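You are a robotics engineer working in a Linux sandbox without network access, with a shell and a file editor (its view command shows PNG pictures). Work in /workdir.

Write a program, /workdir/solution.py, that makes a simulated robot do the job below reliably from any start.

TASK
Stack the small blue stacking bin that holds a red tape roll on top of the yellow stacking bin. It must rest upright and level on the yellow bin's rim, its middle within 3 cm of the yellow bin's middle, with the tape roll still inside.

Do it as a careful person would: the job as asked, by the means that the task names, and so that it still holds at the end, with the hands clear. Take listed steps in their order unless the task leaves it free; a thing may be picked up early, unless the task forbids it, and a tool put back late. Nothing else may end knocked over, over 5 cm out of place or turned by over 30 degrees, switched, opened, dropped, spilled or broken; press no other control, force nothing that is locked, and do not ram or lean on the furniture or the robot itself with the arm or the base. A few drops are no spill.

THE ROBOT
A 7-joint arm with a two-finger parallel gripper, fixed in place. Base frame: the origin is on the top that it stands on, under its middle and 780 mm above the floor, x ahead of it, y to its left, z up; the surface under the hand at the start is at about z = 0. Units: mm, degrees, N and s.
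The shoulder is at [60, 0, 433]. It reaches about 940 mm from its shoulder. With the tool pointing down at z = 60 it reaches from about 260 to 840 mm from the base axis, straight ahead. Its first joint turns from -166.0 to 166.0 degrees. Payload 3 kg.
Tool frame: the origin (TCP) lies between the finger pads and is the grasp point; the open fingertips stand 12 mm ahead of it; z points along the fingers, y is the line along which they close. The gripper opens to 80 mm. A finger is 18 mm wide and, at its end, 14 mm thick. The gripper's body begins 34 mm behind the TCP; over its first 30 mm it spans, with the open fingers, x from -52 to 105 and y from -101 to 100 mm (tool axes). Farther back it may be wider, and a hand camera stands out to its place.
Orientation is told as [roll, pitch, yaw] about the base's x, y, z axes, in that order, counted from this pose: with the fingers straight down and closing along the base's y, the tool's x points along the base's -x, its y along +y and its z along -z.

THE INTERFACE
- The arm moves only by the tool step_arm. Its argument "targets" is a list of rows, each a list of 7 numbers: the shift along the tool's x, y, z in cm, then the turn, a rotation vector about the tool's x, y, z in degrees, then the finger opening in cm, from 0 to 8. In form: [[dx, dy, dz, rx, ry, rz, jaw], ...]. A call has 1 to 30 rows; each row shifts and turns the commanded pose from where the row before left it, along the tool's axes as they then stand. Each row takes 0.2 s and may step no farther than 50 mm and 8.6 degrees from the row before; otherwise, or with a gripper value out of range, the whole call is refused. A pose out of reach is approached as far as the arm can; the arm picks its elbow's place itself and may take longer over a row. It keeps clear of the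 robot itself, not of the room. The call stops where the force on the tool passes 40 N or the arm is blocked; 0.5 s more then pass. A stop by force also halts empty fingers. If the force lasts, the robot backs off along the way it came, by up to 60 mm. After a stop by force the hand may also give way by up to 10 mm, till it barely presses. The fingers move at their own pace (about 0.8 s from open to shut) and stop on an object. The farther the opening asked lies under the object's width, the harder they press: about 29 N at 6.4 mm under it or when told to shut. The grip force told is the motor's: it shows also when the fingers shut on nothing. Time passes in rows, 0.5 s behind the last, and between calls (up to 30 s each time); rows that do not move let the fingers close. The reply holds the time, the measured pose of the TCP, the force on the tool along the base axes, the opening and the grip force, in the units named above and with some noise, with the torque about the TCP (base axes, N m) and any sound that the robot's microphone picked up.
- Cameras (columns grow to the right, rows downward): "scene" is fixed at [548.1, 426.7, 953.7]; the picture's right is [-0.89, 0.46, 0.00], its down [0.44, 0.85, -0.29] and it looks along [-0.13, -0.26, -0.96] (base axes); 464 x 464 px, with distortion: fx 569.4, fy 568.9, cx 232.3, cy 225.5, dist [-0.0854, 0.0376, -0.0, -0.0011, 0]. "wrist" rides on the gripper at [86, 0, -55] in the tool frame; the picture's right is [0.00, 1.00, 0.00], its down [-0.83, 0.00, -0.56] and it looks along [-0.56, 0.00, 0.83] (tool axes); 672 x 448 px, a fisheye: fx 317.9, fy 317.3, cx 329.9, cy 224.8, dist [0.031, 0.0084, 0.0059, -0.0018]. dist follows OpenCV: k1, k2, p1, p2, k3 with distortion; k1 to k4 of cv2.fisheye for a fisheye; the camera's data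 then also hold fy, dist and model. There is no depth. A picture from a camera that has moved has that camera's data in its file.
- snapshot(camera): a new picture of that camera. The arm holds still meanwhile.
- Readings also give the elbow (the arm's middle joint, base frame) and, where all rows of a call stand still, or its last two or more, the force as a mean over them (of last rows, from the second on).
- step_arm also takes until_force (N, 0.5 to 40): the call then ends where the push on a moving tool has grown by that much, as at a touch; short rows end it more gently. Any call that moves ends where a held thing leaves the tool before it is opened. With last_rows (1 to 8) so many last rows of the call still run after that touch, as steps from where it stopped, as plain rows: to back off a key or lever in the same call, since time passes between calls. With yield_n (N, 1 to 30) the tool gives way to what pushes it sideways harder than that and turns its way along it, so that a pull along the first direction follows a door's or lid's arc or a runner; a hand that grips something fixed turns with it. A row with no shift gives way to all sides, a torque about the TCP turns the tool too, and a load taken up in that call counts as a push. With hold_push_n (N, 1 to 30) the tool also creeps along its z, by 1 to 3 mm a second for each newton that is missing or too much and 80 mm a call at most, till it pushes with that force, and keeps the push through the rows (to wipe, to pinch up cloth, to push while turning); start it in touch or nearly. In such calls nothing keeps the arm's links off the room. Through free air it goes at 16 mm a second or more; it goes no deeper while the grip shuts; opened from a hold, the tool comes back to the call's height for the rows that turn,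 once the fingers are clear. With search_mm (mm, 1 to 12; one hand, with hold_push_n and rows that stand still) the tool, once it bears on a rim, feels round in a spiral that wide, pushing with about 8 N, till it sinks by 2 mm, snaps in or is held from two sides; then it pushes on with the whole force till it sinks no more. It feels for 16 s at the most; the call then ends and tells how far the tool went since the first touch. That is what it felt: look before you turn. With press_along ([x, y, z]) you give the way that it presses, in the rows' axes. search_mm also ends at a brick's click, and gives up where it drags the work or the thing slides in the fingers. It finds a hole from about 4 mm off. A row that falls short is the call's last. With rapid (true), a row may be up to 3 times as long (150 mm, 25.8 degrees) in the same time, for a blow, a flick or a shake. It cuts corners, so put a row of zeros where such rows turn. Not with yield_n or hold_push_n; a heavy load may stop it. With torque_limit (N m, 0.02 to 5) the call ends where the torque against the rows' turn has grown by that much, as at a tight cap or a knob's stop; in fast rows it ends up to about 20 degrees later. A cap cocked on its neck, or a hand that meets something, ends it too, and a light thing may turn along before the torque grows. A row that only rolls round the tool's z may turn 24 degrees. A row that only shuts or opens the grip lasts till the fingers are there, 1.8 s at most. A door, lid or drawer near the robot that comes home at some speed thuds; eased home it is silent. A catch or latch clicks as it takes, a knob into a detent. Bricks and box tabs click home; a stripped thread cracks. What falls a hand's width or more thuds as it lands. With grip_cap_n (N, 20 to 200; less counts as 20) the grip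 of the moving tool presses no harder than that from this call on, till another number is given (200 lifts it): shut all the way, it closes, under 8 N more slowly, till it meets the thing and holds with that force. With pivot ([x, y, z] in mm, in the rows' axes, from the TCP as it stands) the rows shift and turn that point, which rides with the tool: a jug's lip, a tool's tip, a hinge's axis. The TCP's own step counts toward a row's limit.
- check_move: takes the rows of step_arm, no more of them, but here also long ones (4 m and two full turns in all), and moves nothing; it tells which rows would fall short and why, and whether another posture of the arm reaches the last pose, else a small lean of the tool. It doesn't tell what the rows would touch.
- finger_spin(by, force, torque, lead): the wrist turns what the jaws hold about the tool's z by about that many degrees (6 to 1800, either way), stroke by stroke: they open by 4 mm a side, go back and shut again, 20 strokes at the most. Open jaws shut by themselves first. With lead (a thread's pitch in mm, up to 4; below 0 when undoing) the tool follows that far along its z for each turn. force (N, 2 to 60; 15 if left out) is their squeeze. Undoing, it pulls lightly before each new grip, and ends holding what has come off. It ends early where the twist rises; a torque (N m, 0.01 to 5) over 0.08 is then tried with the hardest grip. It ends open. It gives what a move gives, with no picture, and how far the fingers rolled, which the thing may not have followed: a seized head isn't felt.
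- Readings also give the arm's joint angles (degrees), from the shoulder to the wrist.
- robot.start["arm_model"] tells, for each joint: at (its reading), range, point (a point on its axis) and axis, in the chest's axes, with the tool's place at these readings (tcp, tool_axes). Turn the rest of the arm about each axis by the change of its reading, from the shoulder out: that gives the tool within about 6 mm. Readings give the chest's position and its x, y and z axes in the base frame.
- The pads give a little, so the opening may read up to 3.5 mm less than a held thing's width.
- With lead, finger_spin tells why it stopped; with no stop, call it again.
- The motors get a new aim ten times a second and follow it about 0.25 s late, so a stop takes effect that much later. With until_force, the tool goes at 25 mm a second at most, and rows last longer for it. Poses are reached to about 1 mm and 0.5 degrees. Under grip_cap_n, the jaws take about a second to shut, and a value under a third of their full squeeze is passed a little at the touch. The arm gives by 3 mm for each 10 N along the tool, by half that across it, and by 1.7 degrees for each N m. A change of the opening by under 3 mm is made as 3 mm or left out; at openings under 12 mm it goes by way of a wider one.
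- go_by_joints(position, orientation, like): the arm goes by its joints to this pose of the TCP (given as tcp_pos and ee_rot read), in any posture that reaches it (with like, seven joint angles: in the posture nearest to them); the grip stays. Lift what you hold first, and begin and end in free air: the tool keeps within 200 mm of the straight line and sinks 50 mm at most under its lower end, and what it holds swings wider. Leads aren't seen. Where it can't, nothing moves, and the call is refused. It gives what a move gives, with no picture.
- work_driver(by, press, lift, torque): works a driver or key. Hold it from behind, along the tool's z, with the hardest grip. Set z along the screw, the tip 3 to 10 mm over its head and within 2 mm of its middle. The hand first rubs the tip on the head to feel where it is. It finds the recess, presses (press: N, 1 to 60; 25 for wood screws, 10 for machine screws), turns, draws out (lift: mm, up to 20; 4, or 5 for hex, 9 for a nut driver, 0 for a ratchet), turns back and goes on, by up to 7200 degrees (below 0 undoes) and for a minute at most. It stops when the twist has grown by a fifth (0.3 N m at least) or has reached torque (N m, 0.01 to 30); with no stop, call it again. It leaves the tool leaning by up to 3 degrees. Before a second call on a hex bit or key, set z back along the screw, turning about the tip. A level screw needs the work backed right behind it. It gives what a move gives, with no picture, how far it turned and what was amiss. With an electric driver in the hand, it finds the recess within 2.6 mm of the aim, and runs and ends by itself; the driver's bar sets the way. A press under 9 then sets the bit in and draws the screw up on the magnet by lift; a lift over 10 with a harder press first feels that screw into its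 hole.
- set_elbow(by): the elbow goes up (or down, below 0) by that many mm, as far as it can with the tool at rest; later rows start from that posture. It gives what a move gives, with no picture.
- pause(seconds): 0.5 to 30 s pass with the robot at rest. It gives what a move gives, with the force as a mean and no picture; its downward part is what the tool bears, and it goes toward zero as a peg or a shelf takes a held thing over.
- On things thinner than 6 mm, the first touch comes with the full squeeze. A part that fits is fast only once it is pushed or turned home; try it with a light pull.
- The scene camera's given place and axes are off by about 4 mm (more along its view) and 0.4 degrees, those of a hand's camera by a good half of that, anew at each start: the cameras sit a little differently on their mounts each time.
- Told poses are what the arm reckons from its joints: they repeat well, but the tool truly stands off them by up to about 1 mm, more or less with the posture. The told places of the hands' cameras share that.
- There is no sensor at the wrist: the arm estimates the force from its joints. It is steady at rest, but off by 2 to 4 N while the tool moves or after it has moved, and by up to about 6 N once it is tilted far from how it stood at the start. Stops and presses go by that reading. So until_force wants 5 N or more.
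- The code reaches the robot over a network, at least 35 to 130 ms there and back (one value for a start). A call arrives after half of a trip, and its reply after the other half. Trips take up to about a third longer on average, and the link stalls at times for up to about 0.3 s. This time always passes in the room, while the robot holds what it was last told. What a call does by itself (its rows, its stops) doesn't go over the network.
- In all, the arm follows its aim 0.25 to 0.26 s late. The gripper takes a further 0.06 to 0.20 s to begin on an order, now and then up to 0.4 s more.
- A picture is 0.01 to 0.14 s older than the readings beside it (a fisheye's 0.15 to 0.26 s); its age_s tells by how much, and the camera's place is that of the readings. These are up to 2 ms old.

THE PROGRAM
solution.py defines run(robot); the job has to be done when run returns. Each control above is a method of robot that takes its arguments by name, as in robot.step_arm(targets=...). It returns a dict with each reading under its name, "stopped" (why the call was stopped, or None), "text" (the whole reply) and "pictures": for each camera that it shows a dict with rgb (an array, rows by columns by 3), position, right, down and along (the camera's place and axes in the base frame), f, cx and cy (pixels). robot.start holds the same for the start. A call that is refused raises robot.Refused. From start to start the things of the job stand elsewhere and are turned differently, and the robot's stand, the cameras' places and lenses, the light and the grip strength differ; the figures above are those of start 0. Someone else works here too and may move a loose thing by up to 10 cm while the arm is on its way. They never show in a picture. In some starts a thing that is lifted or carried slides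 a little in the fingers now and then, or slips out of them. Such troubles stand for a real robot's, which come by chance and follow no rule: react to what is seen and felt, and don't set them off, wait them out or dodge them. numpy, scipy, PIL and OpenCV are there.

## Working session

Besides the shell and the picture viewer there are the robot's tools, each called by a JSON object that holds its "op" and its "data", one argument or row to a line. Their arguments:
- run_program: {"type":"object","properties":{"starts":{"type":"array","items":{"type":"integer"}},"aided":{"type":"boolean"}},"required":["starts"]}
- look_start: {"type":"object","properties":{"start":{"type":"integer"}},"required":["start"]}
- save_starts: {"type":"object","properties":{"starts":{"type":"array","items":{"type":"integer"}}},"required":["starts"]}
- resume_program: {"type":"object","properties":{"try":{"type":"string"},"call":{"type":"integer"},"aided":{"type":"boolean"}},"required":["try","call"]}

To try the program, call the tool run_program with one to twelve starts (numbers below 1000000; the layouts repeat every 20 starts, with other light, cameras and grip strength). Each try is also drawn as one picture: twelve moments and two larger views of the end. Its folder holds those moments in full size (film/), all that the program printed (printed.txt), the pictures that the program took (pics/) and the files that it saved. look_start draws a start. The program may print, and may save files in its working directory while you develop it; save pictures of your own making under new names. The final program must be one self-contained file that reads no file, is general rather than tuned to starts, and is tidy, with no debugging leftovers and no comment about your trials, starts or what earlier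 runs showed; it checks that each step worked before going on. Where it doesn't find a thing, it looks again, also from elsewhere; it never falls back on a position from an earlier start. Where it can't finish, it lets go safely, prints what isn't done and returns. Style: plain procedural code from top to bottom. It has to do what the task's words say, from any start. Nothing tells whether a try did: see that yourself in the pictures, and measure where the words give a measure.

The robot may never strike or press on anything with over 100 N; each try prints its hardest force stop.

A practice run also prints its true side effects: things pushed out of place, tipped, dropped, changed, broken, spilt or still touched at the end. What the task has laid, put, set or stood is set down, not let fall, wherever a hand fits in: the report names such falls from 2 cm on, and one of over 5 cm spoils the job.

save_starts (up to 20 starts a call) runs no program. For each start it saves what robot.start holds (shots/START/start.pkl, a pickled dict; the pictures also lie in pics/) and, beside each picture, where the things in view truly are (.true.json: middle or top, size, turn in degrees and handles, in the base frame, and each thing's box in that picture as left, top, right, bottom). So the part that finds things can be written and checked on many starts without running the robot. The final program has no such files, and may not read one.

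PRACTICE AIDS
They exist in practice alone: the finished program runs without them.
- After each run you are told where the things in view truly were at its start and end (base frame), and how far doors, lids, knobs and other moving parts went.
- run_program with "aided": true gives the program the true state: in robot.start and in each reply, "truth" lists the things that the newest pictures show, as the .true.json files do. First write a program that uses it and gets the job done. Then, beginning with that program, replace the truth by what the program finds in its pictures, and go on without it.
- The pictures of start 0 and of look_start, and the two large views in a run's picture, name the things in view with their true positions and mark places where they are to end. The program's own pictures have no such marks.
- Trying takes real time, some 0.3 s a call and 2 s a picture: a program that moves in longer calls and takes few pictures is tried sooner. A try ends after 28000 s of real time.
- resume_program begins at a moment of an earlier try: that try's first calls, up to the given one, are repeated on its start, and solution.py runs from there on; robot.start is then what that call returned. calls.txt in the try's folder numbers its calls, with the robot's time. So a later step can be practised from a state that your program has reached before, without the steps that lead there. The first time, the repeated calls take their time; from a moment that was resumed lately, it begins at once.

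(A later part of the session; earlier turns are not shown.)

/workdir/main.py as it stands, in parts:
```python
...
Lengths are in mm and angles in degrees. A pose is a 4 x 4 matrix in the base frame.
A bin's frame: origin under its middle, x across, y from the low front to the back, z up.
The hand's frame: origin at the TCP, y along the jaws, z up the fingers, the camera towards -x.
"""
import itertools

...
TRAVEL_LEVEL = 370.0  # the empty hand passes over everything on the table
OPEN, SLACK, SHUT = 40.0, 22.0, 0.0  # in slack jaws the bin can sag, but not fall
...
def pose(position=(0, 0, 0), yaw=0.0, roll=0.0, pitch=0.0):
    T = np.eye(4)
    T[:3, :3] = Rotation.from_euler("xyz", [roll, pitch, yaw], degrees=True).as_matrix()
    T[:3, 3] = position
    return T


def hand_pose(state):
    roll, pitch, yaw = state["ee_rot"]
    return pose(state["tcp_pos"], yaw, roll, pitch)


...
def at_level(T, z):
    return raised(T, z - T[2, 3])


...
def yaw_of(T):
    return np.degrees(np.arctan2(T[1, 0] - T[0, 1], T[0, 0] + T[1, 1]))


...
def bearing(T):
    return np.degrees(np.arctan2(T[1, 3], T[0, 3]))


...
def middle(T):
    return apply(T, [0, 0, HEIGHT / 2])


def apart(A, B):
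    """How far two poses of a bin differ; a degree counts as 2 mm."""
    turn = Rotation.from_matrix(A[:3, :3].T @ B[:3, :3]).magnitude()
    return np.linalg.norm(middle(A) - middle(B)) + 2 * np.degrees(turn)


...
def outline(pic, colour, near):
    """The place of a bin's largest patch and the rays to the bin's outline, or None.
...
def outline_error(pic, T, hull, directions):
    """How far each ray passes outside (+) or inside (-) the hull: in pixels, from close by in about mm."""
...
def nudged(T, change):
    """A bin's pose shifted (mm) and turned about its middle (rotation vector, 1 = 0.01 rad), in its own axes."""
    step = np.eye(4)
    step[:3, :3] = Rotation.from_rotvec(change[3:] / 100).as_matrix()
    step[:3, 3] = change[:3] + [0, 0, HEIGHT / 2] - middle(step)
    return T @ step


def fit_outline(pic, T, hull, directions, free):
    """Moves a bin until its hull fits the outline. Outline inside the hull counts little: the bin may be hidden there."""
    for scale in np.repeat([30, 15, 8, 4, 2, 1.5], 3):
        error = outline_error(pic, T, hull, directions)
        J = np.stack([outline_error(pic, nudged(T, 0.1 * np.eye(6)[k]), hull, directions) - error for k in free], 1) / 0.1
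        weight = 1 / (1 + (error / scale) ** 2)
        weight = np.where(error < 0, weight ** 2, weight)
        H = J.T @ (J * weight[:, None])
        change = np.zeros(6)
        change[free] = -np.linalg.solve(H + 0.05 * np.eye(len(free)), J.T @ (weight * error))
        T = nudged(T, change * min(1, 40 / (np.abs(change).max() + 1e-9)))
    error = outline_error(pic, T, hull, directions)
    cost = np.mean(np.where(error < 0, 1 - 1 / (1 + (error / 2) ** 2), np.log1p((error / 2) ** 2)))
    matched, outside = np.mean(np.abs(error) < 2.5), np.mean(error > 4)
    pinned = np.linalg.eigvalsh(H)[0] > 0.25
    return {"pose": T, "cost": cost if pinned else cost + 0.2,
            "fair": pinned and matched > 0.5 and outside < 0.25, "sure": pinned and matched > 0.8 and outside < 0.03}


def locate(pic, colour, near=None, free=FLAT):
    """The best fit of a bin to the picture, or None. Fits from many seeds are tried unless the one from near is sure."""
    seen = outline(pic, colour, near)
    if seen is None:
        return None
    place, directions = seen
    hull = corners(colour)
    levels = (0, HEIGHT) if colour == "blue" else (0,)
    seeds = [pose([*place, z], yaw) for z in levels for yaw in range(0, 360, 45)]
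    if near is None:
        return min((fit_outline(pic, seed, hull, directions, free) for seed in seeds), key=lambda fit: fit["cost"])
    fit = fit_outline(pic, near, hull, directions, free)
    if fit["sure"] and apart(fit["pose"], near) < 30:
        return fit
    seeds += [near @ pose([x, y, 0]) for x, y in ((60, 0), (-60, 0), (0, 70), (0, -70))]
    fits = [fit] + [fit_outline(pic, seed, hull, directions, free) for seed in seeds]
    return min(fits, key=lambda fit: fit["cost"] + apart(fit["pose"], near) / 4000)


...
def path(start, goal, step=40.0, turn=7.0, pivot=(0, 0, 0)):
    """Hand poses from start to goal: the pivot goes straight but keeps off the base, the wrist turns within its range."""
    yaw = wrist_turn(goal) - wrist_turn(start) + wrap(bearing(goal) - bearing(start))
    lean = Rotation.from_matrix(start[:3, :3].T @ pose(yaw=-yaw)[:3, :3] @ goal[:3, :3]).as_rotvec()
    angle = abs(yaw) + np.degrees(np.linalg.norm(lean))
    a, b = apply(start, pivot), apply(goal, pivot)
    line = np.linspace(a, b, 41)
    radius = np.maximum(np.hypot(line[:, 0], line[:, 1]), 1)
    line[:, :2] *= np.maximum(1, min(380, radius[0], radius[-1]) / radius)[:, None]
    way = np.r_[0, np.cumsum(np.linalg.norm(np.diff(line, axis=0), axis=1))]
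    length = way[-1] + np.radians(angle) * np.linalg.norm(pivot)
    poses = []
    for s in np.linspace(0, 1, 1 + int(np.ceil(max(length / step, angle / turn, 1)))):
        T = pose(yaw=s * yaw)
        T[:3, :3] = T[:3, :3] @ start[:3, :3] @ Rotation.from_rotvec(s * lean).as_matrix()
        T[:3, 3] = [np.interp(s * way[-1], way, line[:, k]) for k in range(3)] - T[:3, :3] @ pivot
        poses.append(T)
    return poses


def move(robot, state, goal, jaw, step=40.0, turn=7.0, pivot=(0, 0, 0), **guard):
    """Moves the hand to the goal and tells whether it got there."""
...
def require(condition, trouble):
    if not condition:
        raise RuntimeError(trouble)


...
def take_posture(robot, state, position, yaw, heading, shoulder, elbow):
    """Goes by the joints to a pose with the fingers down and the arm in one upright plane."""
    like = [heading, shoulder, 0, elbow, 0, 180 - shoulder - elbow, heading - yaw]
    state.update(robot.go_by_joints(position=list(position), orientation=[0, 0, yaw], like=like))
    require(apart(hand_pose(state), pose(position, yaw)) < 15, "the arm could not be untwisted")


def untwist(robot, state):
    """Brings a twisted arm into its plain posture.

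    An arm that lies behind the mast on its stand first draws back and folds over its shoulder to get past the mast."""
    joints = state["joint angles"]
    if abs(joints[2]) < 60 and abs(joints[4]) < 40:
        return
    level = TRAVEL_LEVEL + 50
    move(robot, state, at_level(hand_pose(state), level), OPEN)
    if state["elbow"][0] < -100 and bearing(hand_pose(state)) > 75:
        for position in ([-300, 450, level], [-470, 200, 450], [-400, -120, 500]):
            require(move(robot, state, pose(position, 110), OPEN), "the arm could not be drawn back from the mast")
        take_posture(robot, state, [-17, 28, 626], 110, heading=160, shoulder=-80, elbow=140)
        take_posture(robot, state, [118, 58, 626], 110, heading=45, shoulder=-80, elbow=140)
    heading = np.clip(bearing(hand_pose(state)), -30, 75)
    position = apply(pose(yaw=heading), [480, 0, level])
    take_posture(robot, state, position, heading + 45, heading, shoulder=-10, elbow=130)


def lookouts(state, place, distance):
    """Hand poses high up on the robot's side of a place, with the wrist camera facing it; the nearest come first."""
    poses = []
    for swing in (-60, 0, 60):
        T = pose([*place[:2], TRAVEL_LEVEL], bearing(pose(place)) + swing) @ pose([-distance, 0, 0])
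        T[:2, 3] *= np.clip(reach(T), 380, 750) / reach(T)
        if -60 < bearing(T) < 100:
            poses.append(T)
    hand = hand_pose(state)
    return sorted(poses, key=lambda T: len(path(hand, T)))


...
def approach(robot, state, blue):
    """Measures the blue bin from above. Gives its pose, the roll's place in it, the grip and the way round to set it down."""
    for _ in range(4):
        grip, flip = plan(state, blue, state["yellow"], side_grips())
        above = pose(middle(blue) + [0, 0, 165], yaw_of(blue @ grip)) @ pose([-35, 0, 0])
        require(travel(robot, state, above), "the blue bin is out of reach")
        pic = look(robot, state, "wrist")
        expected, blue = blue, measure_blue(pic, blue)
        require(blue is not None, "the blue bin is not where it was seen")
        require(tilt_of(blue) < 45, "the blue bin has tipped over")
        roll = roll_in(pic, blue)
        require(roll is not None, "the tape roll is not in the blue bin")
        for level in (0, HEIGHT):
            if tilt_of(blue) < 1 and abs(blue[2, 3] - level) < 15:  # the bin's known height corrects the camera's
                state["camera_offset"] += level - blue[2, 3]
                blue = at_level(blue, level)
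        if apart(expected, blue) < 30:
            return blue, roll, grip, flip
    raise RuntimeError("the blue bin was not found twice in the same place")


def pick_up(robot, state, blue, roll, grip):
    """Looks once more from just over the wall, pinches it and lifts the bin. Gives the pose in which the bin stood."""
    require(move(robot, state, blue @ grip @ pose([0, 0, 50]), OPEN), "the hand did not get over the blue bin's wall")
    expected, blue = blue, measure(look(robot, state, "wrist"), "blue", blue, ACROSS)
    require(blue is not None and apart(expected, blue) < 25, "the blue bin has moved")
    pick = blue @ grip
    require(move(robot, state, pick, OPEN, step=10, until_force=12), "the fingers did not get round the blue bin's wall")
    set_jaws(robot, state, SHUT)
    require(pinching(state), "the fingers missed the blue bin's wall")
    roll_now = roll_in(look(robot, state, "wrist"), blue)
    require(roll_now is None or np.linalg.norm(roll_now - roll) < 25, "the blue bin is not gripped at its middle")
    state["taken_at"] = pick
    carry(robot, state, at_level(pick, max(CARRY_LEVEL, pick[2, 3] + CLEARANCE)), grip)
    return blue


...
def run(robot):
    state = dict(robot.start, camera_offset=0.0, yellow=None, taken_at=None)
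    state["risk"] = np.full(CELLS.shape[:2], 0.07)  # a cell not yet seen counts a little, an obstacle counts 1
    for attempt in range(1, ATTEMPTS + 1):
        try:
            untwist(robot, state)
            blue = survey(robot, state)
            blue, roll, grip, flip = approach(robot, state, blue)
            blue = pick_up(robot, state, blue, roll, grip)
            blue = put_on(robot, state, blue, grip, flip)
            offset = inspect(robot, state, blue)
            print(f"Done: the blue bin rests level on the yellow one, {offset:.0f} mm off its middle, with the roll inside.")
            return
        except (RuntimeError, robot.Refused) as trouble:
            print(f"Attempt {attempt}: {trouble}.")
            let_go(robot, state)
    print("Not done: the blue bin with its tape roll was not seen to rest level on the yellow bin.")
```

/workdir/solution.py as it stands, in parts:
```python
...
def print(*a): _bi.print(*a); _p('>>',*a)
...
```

{"op": "run_program", "data": {
  "starts": [402,404,406,407,410,411,415,416],
  "aided": true
}}

```text
start 402: the program ran to its end; ended at 44 s after 29 calls; force stops 0; side effects: none; picture: runs/032_start402/film.png
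truly, at the start (base frame, mm): parts bin middle [445.0, 120.0, 38.0], turned 90.0 degrees; kit bin middle [518.0, 406.0, 38.0], turned 109.0 degrees; tape roll middle [445.0, 120.0, 14.0], turned 90.0 degrees
truly, at the end (base frame, mm): parts bin middle [519.0, 409.0, 113.0], turned 109.0 degrees; kit bin middle [518.0, 406.0, 38.0], turned 109.0 degrees; tape roll middle [495.0, 425.0, 89.0], turned 115.0 degrees; field coil middle [854.0, 295.0, 172.0], turned 89.0 degrees; field coil middle [855.0, 342.0, 172.0], turned 89.0 degrees; field coil middle [855.0, 389.0, 171.0], turned 90.0 degrees
Done: the blue bin rests level on the yellow one, 2 mm off its middle, with the roll inside.

start 404: the program ran to its end; ended at 38 s after 29 calls; force stops 0; side effects: none; picture: runs/032_start404/film.png
truly, at the start (base frame, mm): parts bin middle [470.0, 287.0, 38.0], turned 0.0 degrees; kit bin middle [718.0, 211.0, 38.0], turned 7.0 degrees; tape roll middle [80.0, 237.0, 10.0], turned 0.0 degrees; copper coil middle [1.0, 452.0, 8.0], turned 0.0 degrees; copper coil middle [-2.0, 352.0, 8.0], turned 4.0 degrees; copper coil middle [2.0, 551.0, 8.0], turned -3.0 degrees; tape roll middle [470.0, 287.0, 14.0], turned 0.0 degrees
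truly, at the end (base frame, mm): parts bin middle [719.0, 208.0, 113.0], turned 7.0 degrees; kit bin middle [718.0, 211.0, 38.0], turned 7.0 degrees; tape roll middle [693.0, 224.0, 89.0], turned 2.0 degrees; field coil middle [691.0, -205.0, 172.0], turned -1.0 degrees; field coil middle [645.0, -204.0, 172.0], turned -1.0 degrees; field coil middle [739.0, -205.0, 171.0], turned 0.0 degrees; field coil middle [786.0, -205.0, 172.0], turned 1.0 degrees; field coil middle [832.0, -205.0, 172.0], turned 0.0 degrees
Done: the blue bin rests level on the yellow one, 3 mm off its middle, with the roll inside.

start 406: the program ran to its end; ended at 73 s after 52 calls; force stops 0; side effects: none; picture: runs/032_start406/film.png
truly, at the start (base frame, mm): parts bin middle [550.0, 163.0, 38.0], turned 90.0 degrees; kit bin middle [615.0, 346.0, 38.0], turned -86.0 degrees; tape roll middle [550.0, 163.0, 14.0], turned 90.0 degrees
truly, at the end (base frame, mm): parts bin middle [615.0, 345.0, 113.0], turned 93.0 degrees; kit bin middle [615.0, 346.0, 38.0], turned -86.0 degrees; tape roll middle [550.0, 317.0, 89.0], turned 78.0 degrees
Attempt 1: the blue bin could not be carried all the way.
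Done: the blue bin rests level on the yellow one, 3 mm off its middle, with the roll inside.

start 407: the program ran to its end; ended at 41 s after 29 calls; force stops 0; side effects: none; picture: runs/032_start407/film.png
truly, at the start (base frame, mm): parts bin middle [500.0, 235.0, 38.0], turned 90.0 degrees; kit bin middle [306.0, 483.0, 38.0], turned 78.0 degrees; tape roll middle [550.0, -155.0, 10.0], turned 90.0 degrees; tape roll middle [500.0, 235.0, 14.0], turned 90.0 degrees
truly, at the end (base frame, mm): parts bin middle [307.0, 485.0, 113.0], turned 78.0 degrees; kit bin middle [306.0, 483.0, 38.0], turned 78.0 degrees; tape roll middle [305.0, 492.0, 89.0], turned 74.0 degrees
Done: the blue bin rests level on the yellow one, 2 mm off its middle, with the roll inside.

start 410: the program ran to its end; ended at 39 s after 29 calls; force stops 0; side effects: none; picture: runs/032_start410/film.png
truly, at the start (base frame, mm): parts bin middle [500.0, 236.0, 38.0], turned 90.0 degrees; kit bin middle [525.0, 444.0, 38.0], turned -126.0 degrees; tape roll middle [550.0, -154.0, 10.0], turned 90.0 degrees; tape roll middle [600.0, -284.0, 10.0], turned 90.0 degrees; tape roll middle [500.0, 236.0, 14.0], turned 90.0 degrees; lacing cord cone middle [800.0, -250.0, 68.0], turned 90.0 degrees
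truly, at the end (base frame, mm): parts bin middle [526.0, 448.0, 113.0], turned 54.0 degrees; kit bin middle [525.0, 444.0, 38.0], turned -126.0 degrees; tape roll middle [498.0, 439.0, 89.0], turned 49.0 degrees
Done: the blue bin rests level on the yellow one, 5 mm off its middle, with the roll inside.

start 411: the program ran to its end; ended at 37 s after 29 calls; force stops 0; side effects: none; picture: runs/032_start411/film.png
truly, at the start (base frame, mm): parts bin middle [543.0, 120.0, 38.0], turned 90.0 degrees; kit bin middle [434.0, 407.0, 38.0], turned 172.0 degrees; tape roll middle [543.0, 120.0, 14.0], turned 90.0 degrees
truly, at the end (base frame, mm): parts bin middle [436.0, 406.0, 113.0], turned 172.0 degrees; kit bin middle [434.0, 407.0, 38.0], turned 172.0 degrees; tape roll middle [434.0, 405.0, 89.0], turned 171.0 degrees
Done: the blue bin rests level on the yellow one, 2 mm off its middle, with the roll inside.

start 415: the program ran to its end; ended at 39 s after 29 calls; force stops 0; side effects: none; picture: runs/032_start415/film.png
truly, at the start (base frame, mm): parts bin middle [465.0, 70.0, 38.0], turned 90.0 degrees; kit bin middle [393.0, 331.0, 38.0], turned -37.0 degrees; tape roll middle [465.0, 70.0, 14.0], turned 90.0 degrees
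truly, at the end (base frame, mm): parts bin middle [394.0, 334.0, 113.0], turned -37.0 degrees; kit bin middle [393.0, 331.0, 38.0], turned -37.0 degrees; tape roll middle [400.0, 340.0, 89.0], turned -34.0 degrees
Done: the blue bin rests level on the yellow one, 3 mm off its middle, with the roll inside.

start 416: the program ran to its end; ended at 36 s after 29 calls; force stops 0; side effects: none; picture: runs/032_start416/film.png
truly, at the start (base frame, mm): parts bin middle [550.0, 222.0, 38.0], turned 90.0 degrees; kit bin middle [491.0, 505.0, 38.0], turned 117.0 degrees; tape roll middle [550.0, 222.0, 14.0], turned 90.0 degrees
truly, at the end (base frame, mm): parts bin middle [491.0, 503.0, 113.0], turned 117.0 degrees; kit bin middle [491.0, 505.0, 38.0], turned 117.0 degrees; tape roll middle [468.0, 518.0, 89.0], turned 122.0 degrees
Done: the blue bin rests level on the yellow one, 3 mm off its middle, with the roll inside.
```

```bash
cd /workdir && sed -n '/inject/,/Done/p' runs/032_start406/dev.txt | grep -v -E 'snap|roll|FIT' | sed 's/q\[[^]]*\]//; s/|tape[^S]*//' | cut -c1-200 | head -16
```

```text
>> inject drop 6 10
#11 step n10 t19.0 [579 310 232] [15 0 4] w3.8 g26 F[-0 -1 2]  |blue [577 378 231] y94 t18 STOP stopped in row 3: the held thing left the tool; the commanded pose is 
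>> Attempt 1: the blue bin could not be carried all the way.
#12 step n1 t20.5 [579 310 233] [15 -0 4] w3.8 g26 F[-1 -0 1]  
#13 step n9 t22.9 [550 96 222] [-0 0 -0] w3.8 g26 F[-1 0 0]  |blue [553 161 202] y90 t10 
#14 step n30 t29.6 [550 96 75] [0 0 -0] w3.8 g26 F[-1 -1 -0]  |blue [553 162 56] y90 t10 
#15 step n2 t30.6 [550 96 66] [0 1 -0] w3.8 g26 F[1 -0 2]  |blue [551 162 47] y90 t5 
#16 step n19 t32.9 [550 96 57] [0 0 -0] w3.8 g26 F[-0 -0 0]  |blue [549 162 38] y90 t0 STOP stopped in row 8: the force on the tool changed by as much as was aske
#17 step n1 t34.8 [550 96 56] [0 -0 -0] w40.0 g0 F[0 0 0] 
#18 step n4 t36.2 [550 96 126] [0 -0 -0] w40.0 g0 F[0 0 -0] 
   plan 65.0 90 0
#21 step n7 t39.4 [550 96 370] [0 -0 -0] w40.0 g0 F[0 -1 0] 
#22 step n3 t40.6 [479 160 371] [-0 0 -0] w40.0 g0 F[1 -2 -1] 
#23 step n5 t42.2 [480 161 202] [0 0 -1] w40.0 g0 F[-0 -1 0] 
   plan -65.0 -90 180
#25 step n5 t45.3 [478 161 370] [0 -0 -1] w40.0 g0 F[-2 -2 -2] 
```

```bash
cd /workdir && python - <<'E'
s=open('main.py').read()
def rep(a,b):
    global s
    assert s.count(a)==1,(s.count(a),a)
    s=s.replace(a,b)
rep('''"""Moves a bin until its hull fits the outline. Outline inside the hull counts little: the bin may be hidden there."""''',
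    '''"""Moves a bin until its hull fits the outline. Outline inside the hull counts little: it may be hidden there."""''')
rep('''        J = np.stack([outline_error(pic, nudged(T, 0.1 * np.eye(6)[k]), hull, directions) - error for k in free], 1) / 0.1
''','''        probes = [outline_error(pic, nudged(T, 0.1 * np.eye(6)[k]), hull, directions) for k in free]
        J = (np.array(probes) - error).T / 0.1
''')
rep('''"""The best fit of a bin to the picture, or None. Fits from many seeds are tried unless the one from near is sure."""''',
    '''"""The best fit of a bin to the picture, or None. Many seeds are tried unless the fit from near is sure."""''')
rep('''"""Hand poses from start to goal: the pivot goes straight but keeps off the base, the wrist turns within its range."""''',
    '''"""Hand poses from start to goal: the pivot goes straight but keeps off the base; the wrist stays in its range."""''')
rep('''"""Measures the blue bin from above. Gives its pose, the roll's place in it, the grip and the way round to set it down."""''',
    '''"""Measures the blue bin from above. Gives its pose, the roll's place, the grip and the way round to set it down."""''')
rep('"the fingers did not get round the blue bin\'s wall"','"the fingers did not get round the wall"')
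rep('''            print(f"Done: the blue bin rests level on the yellow one, {offset:.0f} mm off its middle, with the roll inside.")''',
    '''            print(f"Done: the blue bin with its roll rests level on the yellow one, {offset:.0f} mm off its middle.")''')
rep('''        if -60 < bearing(T) < 100:
''','''        if -60 < bearing(T) < 100:  # clear of the mast on the robot's stand
''')
rep('''    An arm that lies behind the mast on its stand first draws back and folds over its shoulder to get past the mast."""''',
    '''    An arm that lies behind the mast on its stand first draws back and folds over its shoulder to get past it."""''')
rep('''A bin's frame: origin under its middle, x across, y from the low front to the back, z up.
The hand's frame: origin at the TCP, y along the jaws, z up the fingers, the camera towards -x.
''','''A bin's frame: origin under its middle, x across, y from the low front to the back, z up.
The hand's frame: origin at the TCP, y along the jaws, z up the fingers, the camera towards -x.
The dict state holds the robot's latest readings and what has been learned about the table so far.
''')
open('main.py','w').write(s)
E
awk 'length>120{print FILENAME": "FNR": "length}' main.py; python -m pyflakes main.py 2>/dev/null; wc -l main.py; cp main.py solution.py; python -c "import solution"; sed -n '/^# Moving/,/^# Planning/p' solution.py | sed -n '40,175p'
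```

```text
674 main.py
            return False
    return True


def set_jaws(robot, state, jaw):
    state.update(robot.step_arm(targets=[[0, 0, 0, 0, 0, 0, jaw / 10]]))


def require(condition, trouble):
    if not condition:
        raise RuntimeError(trouble)


def travel(robot, state, goal):
    """Takes the open hand up, across and down to the goal, and tells whether it got there."""
    for T in (at_level(hand_pose(state), TRAVEL_LEVEL), at_level(goal, TRAVEL_LEVEL), goal):
        if apart(hand_pose(state), T) > 10 and not move(robot, state, T, OPEN):
            require(not state["stopped"], "the hand met something on its way")
            return False
    return True


def take_posture(robot, state, position, yaw, heading, shoulder, elbow):
    """Goes by the joints to a pose with the fingers down and the arm in one upright plane."""
    like = [heading, shoulder, 0, elbow, 0, 180 - shoulder - elbow, heading - yaw]
    state.update(robot.go_by_joints(position=list(position), orientation=[0, 0, yaw], like=like))
    require(apart(hand_pose(state), pose(position, yaw)) < 15, "the arm could not be untwisted")


def untwist(robot, state):
    """Brings a twisted arm into its plain posture.

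    An arm that lies behind the mast on its stand first draws back and folds over its shoulder to get past it."""
    joints = state["joint angles"]
    if abs(joints[2]) < 60 and abs(joints[4]) < 40:
        return
    level = TRAVEL_LEVEL + 50
    move(robot, state, at_level(hand_pose(state), level), OPEN)
    if state["elbow"][0] < -100 and bearing(hand_pose(state)) > 75:
        for position in ([-300, 450, level], [-470, 200, 450], [-400, -120, 500]):
            require(move(robot, state, pose(position, 110), OPEN), "the arm could not be drawn back from the mast")
        take_posture(robot, state, [-17, 28, 626], 110, heading=160, shoulder=-80, elbow=140)
        take_posture(robot, state, [118, 58, 626], 110, heading=45, shoulder=-80, elbow=140)
    heading = np.clip(bearing(hand_pose(state)), -30, 75)
    position = apply(pose(yaw=heading), [480, 0, level])
    take_posture(robot, state, position, heading + 45, heading, shoulder=-10, elbow=130)


def lookouts(state, place, distance):
    """Hand poses high up on the robot's side of a place, with the wrist camera facing it; the nearest come first."""
    poses = []
    for swing in (-60, 0, 60):
        T = pose([*place[:2], TRAVEL_LEVEL], bearing(pose(place)) + swing) @ pose([-distance, 0, 0])
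        T[:2, 3] *= np.clip(reach(T), 380, 750) / reach(T)
        if -60 < bearing(T) < 100:  # clear of the mast on the robot's stand
            poses.append(T)
    hand = hand_pose(state)
    return sorted(poses, key=lambda T: len(path(hand, T)))


def pinching(state):
    """Whether the jaws are shut on something as thin as the bin's wall."""
    return 2 < state["grip_width"] < 8


def bin_middle(grip):
    """The middle of the held bin in the hand's frame, at the height of the TCP."""
    return np.linalg.inv(grip)[:3, 3] * [1, 1, 0]


def carry(robot, state, goal, grip):
    """Moves the held bin, shuts the jaws again if they have given way, and checks that they still hold the wall."""
    arrived = move(robot, state, goal, SHUT, step=25, turn=6, pivot=bin_middle(grip))
    for _ in range(3):
        if state["grip_width"] >= 8:
            set_jaws(robot, state, SHUT)
    require(pinching(state), "the blue bin slipped from the grip")
    require(arrived, "the blue bin could not be carried all the way")


def lower(robot, state, rest):
    """Lowers the held bin and tells whether it bears on something before the hand is well under its resting pose."""
    move(robot, state, raised(rest, 14), SHUT, step=5, until_force=8)
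    move(robot, state, raised(rest, -14), SHUT, step=1.5, until_force=6)
    return bool(state["stopped"])


def stands_alone(robot, state):
    """Slackens the jaws and tells whether the bin keeps its place in the picture. One that sags is pinched again."""
    before = look(robot, state, "wrist")
    set_jaws(robot, state, SLACK)
    if shifted(before, look(robot, state, "wrist")):
        set_jaws(robot, state, SHUT)
    return not pinching(state)


def release(robot, state):
    """Opens the jaws and draws the fingers off along themselves."""
    set_jaws(robot, state, OPEN)
    state["taken_at"] = None
    if state["tcp_pos"][2] < CARRY_LEVEL:
        move(robot, state, hand_pose(state) @ pose([0, 0, 70]), OPEN, step=20)


def let_go(robot, state):
    """Frees the hand after a trouble: a bin that it still holds is first set down where it was taken."""
    if state["taken_at"] is not None and state["grip_width"] > 2:
        for T in (hand_pose(state), state["taken_at"]):
            move(robot, state, at_level(T, max(CARRY_LEVEL, T[2, 3])), SHUT, step=25, turn=6)
        lower(robot, state, at_level(hand_pose(state), GRIP_HEIGHT))
    release(robot, state)


# Planning
```

```bash
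cd /workdir && python - <<'E'
s=open('main.py').read()
i=s.index('def take_posture('); j=s.index('def lookouts(')
s=s[:i]+'''def take_posture(robot, state, T, heading, shoulder, elbow):
    """Goes by the joints to a pose with the fingers down and the arm in one upright plane. Tells if it got there."""
    like = [heading, shoulder, 0, elbow, 0, 180 - shoulder - elbow, heading - yaw_of(T)]
    try:
        state.update(robot.go_by_joints(position=T[:3, 3].tolist(), orientation=[0, 0, yaw_of(T)], like=like))
    except robot.Refused:
        return False
    return apart(hand_pose(state), T) < 15


def untwist(robot, state):
    """Brings a twisted arm into its plain posture.

    An arm that lies behind the mast on its stand first draws back and folds over its shoulder to get past it."""
    joints = state["joint angles"]
    if abs(joints[2]) < 60 and abs(joints[4]) < 40:
        return
    level = TRAVEL_LEVEL + 50
    move(robot, state, at_level(hand_pose(state), level), OPEN)
    if state["elbow"][0] < -100 and bearing(hand_pose(state)) > 75:
        for position in ([-300, 450, level], [-470, 200, 450], [-400, -120, 500]):
            require(move(robot, state, pose(position, 110), OPEN), "the arm could not be drawn back from the mast")
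        for position, heading in (([-17, 28, 626], 160), ([118, 58, 626], 45)):
            folded = take_posture(robot, state, pose(position, 110), heading, shoulder=-80, elbow=140)
            require(folded, "the arm could not be folded past the mast")
    heading = np.clip(bearing(hand_pose(state)), -30, 75)
    plain = pose(yaw=heading) @ pose([480, 0, level], 45)
    if not take_posture(robot, state, plain, heading, shoulder=-10, elbow=130):
        print("The arm could not be untwisted; it goes on as it stands.")


'''+s[j:]
open('main.py','w').write(s)
E
awk 'length>120{print FILENAME": "FNR": "length}' main.py
cat main.py shim.py > solution.py; cat >> solution.py <<'E'
_untwist=untwist; _N=[0]
def untwist(*a):
    _N[0]+=1
    if _N[0]>1: _untwist(*a)
E
```

```text
(no output)
```

{"op": "run_program", "data": {
  "starts": [73,318,458],
  "aided": true
}}

```text
start 73: the program ran to its end; ended at 64 s after 39 calls; force stops 0; side effects: none; picture: runs/033_start73/film.png
truly, at the start (base frame, mm): parts bin middle [482.0, 511.0, 38.0], turned 135.0 degrees; kit bin middle [141.0, 675.0, 38.0], turned -93.0 degrees
truly, at the end (base frame, mm): parts bin middle [140.0, 674.0, 113.0], turned -93.0 degrees; kit bin middle [141.0, 675.0, 38.0], turned -93.0 degrees; tape roll middle [146.0, 685.0, 89.0], turned -89.0 degrees
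Attempt 1: the blue bin is out of reach.
Done: the blue bin with its roll rests level on the yellow one, 2 mm off its middle.

start 318: the program ran to its end; ended at 60 s after 38 calls; force stops 0; side effects: none; picture: runs/033_start318/film.png
truly, at the start (base frame, mm): parts bin middle [240.0, 467.0, 38.0], turned 135.0 degrees; kit bin middle [2.0, 688.0, 38.0], turned -3.0 degrees
truly, at the end (base frame, mm): parts bin middle [-1.0, 689.0, 113.0], turned -3.0 degrees; kit bin middle [2.0, 688.0, 38.0], turned -3.0 degrees; tape roll middle [3.0, 688.0, 89.0], turned -2.0 degrees
Attempt 1: the blue bin is out of reach.
Done: the blue bin with its roll rests level on the yellow one, 4 mm off its middle.

start 458: the program ran to its end; ended at 49 s after 34 calls; force stops 0; side effects: none; picture: runs/033_start458/film.png
truly, at the start (base frame, mm): parts bin middle [240.0, 467.0, 38.0], turned 135.0 degrees; kit bin middle [2.0, 688.0, 38.0], turned -3.0 degrees
truly, at the end (base frame, mm): parts bin middle [0.0, 688.0, 113.0], turned -4.0 degrees; kit bin middle [2.0, 688.0, 38.0], turned -3.0 degrees; tape roll middle [6.0, 687.0, 89.0], turned -3.0 degrees
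Attempt 1: the blue bin is out of reach.
Done: the blue bin with its roll rests level on the yellow one, 3 mm off its middle.
```

```bash
cd /workdir && cp main.py solution.py && grep -c -E 'truth|pickle|open\(' solution.py; md5sum solution.py
```

```text
0
69b5b41d12967fe728abe383608c338e  solution.py
```

{"op": "run_program", "data": {
  "starts": [1000,1001,1002,1003,1004,1005,1006,1007,1008,1009]
}}

```text
start 1000: the program ran to its end; ended at 34 s after 27 calls; force stops 0; side effects: none; picture: runs/034_start1000/film.png
truly, at the start (base frame, mm): parts bin middle [370.0, 219.0, 38.0], turned 0.0 degrees; kit bin middle [616.0, 168.0, 38.0], turned 156.0 degrees; tape roll middle [370.0, 219.0, 14.0], turned 0.0 degrees
truly, at the end (base frame, mm): parts bin middle [617.0, 169.0, 113.0], turned -24.0 degrees; kit bin middle [616.0, 168.0, 38.0], turned 156.0 degrees; tape roll middle [639.0, 160.0, 89.0], turned -25.0 degrees; field coil middle [591.0, -205.0, 172.0], turned -1.0 degrees; field coil middle [545.0, -204.0, 172.0], turned -1.0 degrees; field coil middle [639.0, -205.0, 171.0], turned 0.0 degrees; field coil middle [686.0, -205.0, 172.0], turned 1.0 degrees; field coil middle [732.0, -205.0, 172.0], turned 0.0 degrees; field coil middle [591.0, -262.0, 172.0], turned -2.0 degrees; field coil middle [545.0, -262.0, 172.0], turned 1.0 degrees; field coil middle [638.0, -262.0, 172.0], turned 1.0 degrees; field coil middle [780.0, -204.0, 171.0], turned 2.0 degrees; field coil middle [686.0, -262.0, 172.0], turned 1.0 degrees
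Done: the blue bin with its roll rests level on the yellow one, 2 mm off its middle.

start 1001: the program ran to its end; ended at 33 s after 27 calls; force stops 0; side effects: none; picture: runs/034_start1001/film.png
truly, at the start (base frame, mm): parts bin middle [628.0, 120.0, 38.0], turned 90.0 degrees; kit bin middle [688.0, 461.0, 38.0], turned -176.0 degrees; tape roll middle [628.0, 120.0, 14.0], turned 90.0 degrees
truly, at the end (base frame, mm): parts bin middle [687.0, 462.0, 113.0], turned -176.0 degrees; kit bin middle [688.0, 461.0, 38.0], turned -176.0 degrees; tape roll middle [685.0, 462.0, 89.0], turned -176.0 degrees; field coil middle [855.0, 341.0, 172.0], turned 89.0 degrees; field coil middle [854.0, 295.0, 172.0], turned 89.0 degrees; field coil middle [855.0, 389.0, 171.0], turned 90.0 degrees; field coil middle [855.0, 436.0, 172.0], turned 91.0 degrees; field coil middle [912.0, 341.0, 172.0], turned 88.0 degrees; field coil middle [855.0, 482.0, 172.0], turned 90.0 degrees; field coil middle [912.0, 295.0, 172.0], turned 91.0 degrees; field coil middle [912.0, 388.0, 172.0], turned 91.0 degrees; field coil middle [912.0, 436.0, 172.0], turned 91.0 degrees; field coil middle [854.0, 530.0, 171.0], turned 92.0 degrees; field coil middle [912.0, 482.0, 172.0], turned 89.0 degrees; field coil middle [969.0, 341.0, 171.0], turned 88.0 degrees; field coil middle [968.0, 295.0, 172.0], turned 90.0 degrees
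Done: the blue bin with its roll rests level on the yellow one, 2 mm off its middle.

start 1002: the program ran to its end; ended at 35 s after 27 calls; force stops 0; side effects: none; picture: runs/034_start1002/film.png
truly, at the start (base frame, mm): parts bin middle [445.0, 120.0, 38.0], turned 90.0 degrees; kit bin middle [518.0, 406.0, 38.0], turned 109.0 degrees; tape roll middle [445.0, 120.0, 14.0], turned 90.0 degrees; tape roll middle [495.0, -270.0, 10.0], turned 90.0 degrees; copper coil middle [298.0, -352.0, 8.0], turned 94.0 degrees; tape roll middle [545.0, -400.0, 10.0], turned 90.0 degrees
truly, at the end (base frame, mm): parts bin middle [519.0, 406.0, 113.0], turned 109.0 degrees; kit bin middle [518.0, 406.0, 38.0], turned 109.0 degrees; tape roll middle [518.0, 409.0, 89.0], turned 109.0 degrees
Done: the blue bin with its roll rests level on the yellow one, 1 mm off its middle.

start 1003: the program ran to its end; ended at 32 s after 27 calls; force stops 0; side effects: none; picture: runs/034_start1003/film.png
truly, at the start (base frame, mm): parts bin middle [541.0, 70.0, 38.0], turned 90.0 degrees; kit bin middle [449.0, 287.0, 38.0], turned 73.0 degrees
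truly, at the end (base frame, mm): parts bin middle [448.0, 288.0, 113.0], turned 73.0 degrees; kit bin middle [449.0, 287.0, 38.0], turned 73.0 degrees; tape roll middle [448.0, 288.0, 89.0], turned 74.0 degrees
Done: the blue bin with its roll rests level on the yellow one, 1 mm off its middle.

start 1004: the program ran to its end; ended at 33 s after 27 calls; force stops 0; side effects: none; picture: runs/034_start1004/film.png
truly, at the start (base frame, mm): parts bin middle [470.0, 287.0, 38.0], turned 0.0 degrees; kit bin middle [718.0, 211.0, 38.0], turned 7.0 degrees; tape roll middle [80.0, 237.0, 10.0], turned 0.0 degrees; copper coil middle [-2.0, 352.0, 8.0], turned 4.0 degrees; copper coil middle [1.0, 452.0, 8.0], turned 0.0 degrees; copper coil middle [2.0, 551.0, 8.0], turned -3.0 degrees; tape roll middle [-50.0, 187.0, 10.0], turned 0.0 degrees; copper coil middle [-160.0, 352.0, 8.0], turned -6.0 degrees; copper coil middle [1.0, 651.0, 8.0], turned -4.0 degrees; copper coil middle [-160.0, 449.0, 8.0], turned 4.0 degrees; tape roll middle [470.0, 287.0, 14.0], turned 0.0 degrees; copper coil middle [-159.0, 550.0, 8.0], turned -4.0 degrees
truly, at the end (base frame, mm): parts bin middle [720.0, 211.0, 113.0], turned 6.0 degrees; kit bin middle [718.0, 211.0, 38.0], turned 7.0 degrees; tape roll middle [741.0, 212.0, 89.0], turned 6.0 degrees; field coil middle [691.0, -205.0, 172.0], turned -1.0 degrees; field coil middle [645.0, -204.0, 172.0], turned -1.0 degrees; field coil middle [739.0, -205.0, 171.0], turned 0.0 degrees; field coil middle [786.0, -205.0, 172.0], turned 1.0 degrees; field coil middle [832.0, -205.0, 172.0], turned 0.0 degrees
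Done: the blue bin with its roll rests level on the yellow one, 2 mm off its middle.

start 1005: the program ran to its end; ended at 36 s after 28 calls; force stops 0; side effects: none; picture: runs/034_start1005/film.png
truly, at the start (base frame, mm): parts bin middle [488.0, 233.0, 38.0], turned 135.0 degrees; kit bin middle [342.0, 394.0, 38.0], turned 37.0 degrees; tape roll middle [488.0, 233.0, 14.0], turned 135.0 degrees; field coil middle [608.0, 600.0, 172.0], turned 134.0 degrees; field coil middle [576.0, 634.0, 172.0], turned 134.0 degrees
truly, at the end (base frame, mm): parts bin middle [342.0, 392.0, 113.0], turned -142.0 degrees; kit bin middle [342.0, 394.0, 38.0], turned 37.0 degrees; tape roll middle [343.0, 393.0, 89.0], turned -142.0 degrees
Done: the blue bin with its roll rests level on the yellow one, 2 mm off its middle.

start 1006: the program ran to its end; ended at 40 s after 28 calls; force stops 0; side effects: none; picture: runs/034_start1006/film.png
truly, at the start (base frame, mm): parts bin middle [550.0, 163.0, 38.0], turned 90.0 degrees; kit bin middle [615.0, 346.0, 38.0], turned -86.0 degrees; tape roll middle [550.0, 163.0, 14.0], turned 90.0 degrees; tape roll middle [600.0, -227.0, 10.0], turned 90.0 degrees
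truly, at the end (base frame, mm): parts bin middle [616.0, 344.0, 113.0], turned -86.0 degrees; kit bin middle [615.0, 346.0, 38.0], turned -86.0 degrees; tape roll middle [623.0, 346.0, 89.0], turned -89.0 degrees
Done: the blue bin with its roll rests level on the yellow one, 0 mm off its middle.

start 1007: the program ran to its end; ended at 37 s after 27 calls; force stops 0; side effects: none; picture: runs/034_start1007/film.png
truly, at the start (base frame, mm): parts bin middle [500.0, 235.0, 38.0], turned 90.0 degrees; kit bin middle [306.0, 483.0, 38.0], turned 78.0 degrees; tape roll middle [550.0, -155.0, 10.0], turned 90.0 degrees; tape roll middle [500.0, 235.0, 14.0], turned 90.0 degrees
truly, at the end (base frame, mm): parts bin middle [301.0, 480.0, 113.0], turned 77.0 degrees; kit bin middle [306.0, 483.0, 38.0], turned 78.0 degrees; tape roll middle [302.0, 485.0, 89.0], turned 77.0 degrees
Done: the blue bin with its roll rests level on the yellow one, 6 mm off its middle.

start 1008: the program ran to its end; ended at 35 s after 27 calls; force stops 0; side effects: none; picture: runs/034_start1008/film.png
truly, at the start (base frame, mm): parts bin middle [370.0, 243.0, 38.0], turned 0.0 degrees; kit bin middle [725.0, 228.0, 38.0], turned -94.0 degrees; field coil middle [545.0, -204.0, 172.0], turned -1.0 degrees; field coil middle [591.0, -205.0, 172.0], turned -1.0 degrees; field coil middle [639.0, -205.0, 171.0], turned 0.0 degrees; field coil middle [686.0, -205.0, 172.0], turned 1.0 degrees; field coil middle [545.0, -262.0, 172.0], turned 1.0 degrees; field coil middle [591.0, -262.0, 172.0], turned -2.0 degrees; field coil middle [638.0, -262.0, 172.0], turned 1.0 degrees; field coil middle [732.0, -205.0, 172.0], turned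 0.0 degrees; field coil middle [686.0, -262.0, 172.0], turned 1.0 degrees; field coil middle [545.0, -318.0, 172.0], turned 0.0 degrees; field coil middle [780.0, -204.0, 171.0], turned 2.0 degrees; field coil middle [591.0, -319.0, 171.0], turned -2.0 degrees; field coil middle [732.0, -262.0, 172.0], turned -1.0 degrees; field coil middle [638.0, -319.0, 172.0], turned 0.0 degrees
truly, at the end (base frame, mm): parts bin middle [724.0, 226.0, 113.0], turned -94.0 degrees; kit bin middle [725.0, 228.0, 38.0], turned -94.0 degrees; tape roll middle [726.0, 231.0, 89.0], turned -93.0 degrees
Done: the blue bin with its roll rests level on the yellow one, 2 mm off its middle.

start 1009: the program ran to its end; ended at 35 s after 27 calls; force stops 0; side effects: none; picture: runs/034_start1009/film.png
truly, at the start (base frame, mm): parts bin middle [470.0, 292.0, 38.0], turned 0.0 degrees; kit bin middle [844.0, 60.0, 38.0], turned 154.0 degrees; tape roll middle [470.0, 292.0, 14.0], turned 0.0 degrees
truly, at the end (base frame, mm): parts bin middle [845.0, 62.0, 113.0], turned -26.0 degrees; kit bin middle [844.0, 60.0, 38.0], turned 154.0 degrees; tape roll middle [845.0, 62.0, 89.0], turned -26.0 degrees; field coil middle [739.0, -205.0, 171.0], turned 0.0 degrees; field coil middle [786.0, -205.0, 172.0], turned 1.0 degrees; field coil middle [691.0, -205.0, 172.0], turned -1.0 degrees; field coil middle [832.0, -205.0, 172.0], turned 0.0 degrees; field coil middle [645.0, -204.0, 172.0], turned -1.0 degrees; field coil middle [880.0, -204.0, 171.0], turned 2.0 degrees; field coil middle [738.0, -262.0, 172.0], turned 1.0 degrees; field coil middle [786.0, -262.0, 172.0], turned 1.0 degrees; field coil middle [691.0, -262.0, 172.0], turned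 -2.0 degrees; field coil middle [832.0, -262.0, 172.0], turned -1.0 degrees; field coil middle [645.0, -262.0, 172.0], turned 1.0 degrees; field coil middle [880.0, -262.0, 172.0], turned 1.0 degrees; field coil middle [738.0, -319.0, 172.0], turned 0.0 degrees
Done: the blue bin with its roll rests level on the yellow one, 2 mm off its middle.
```

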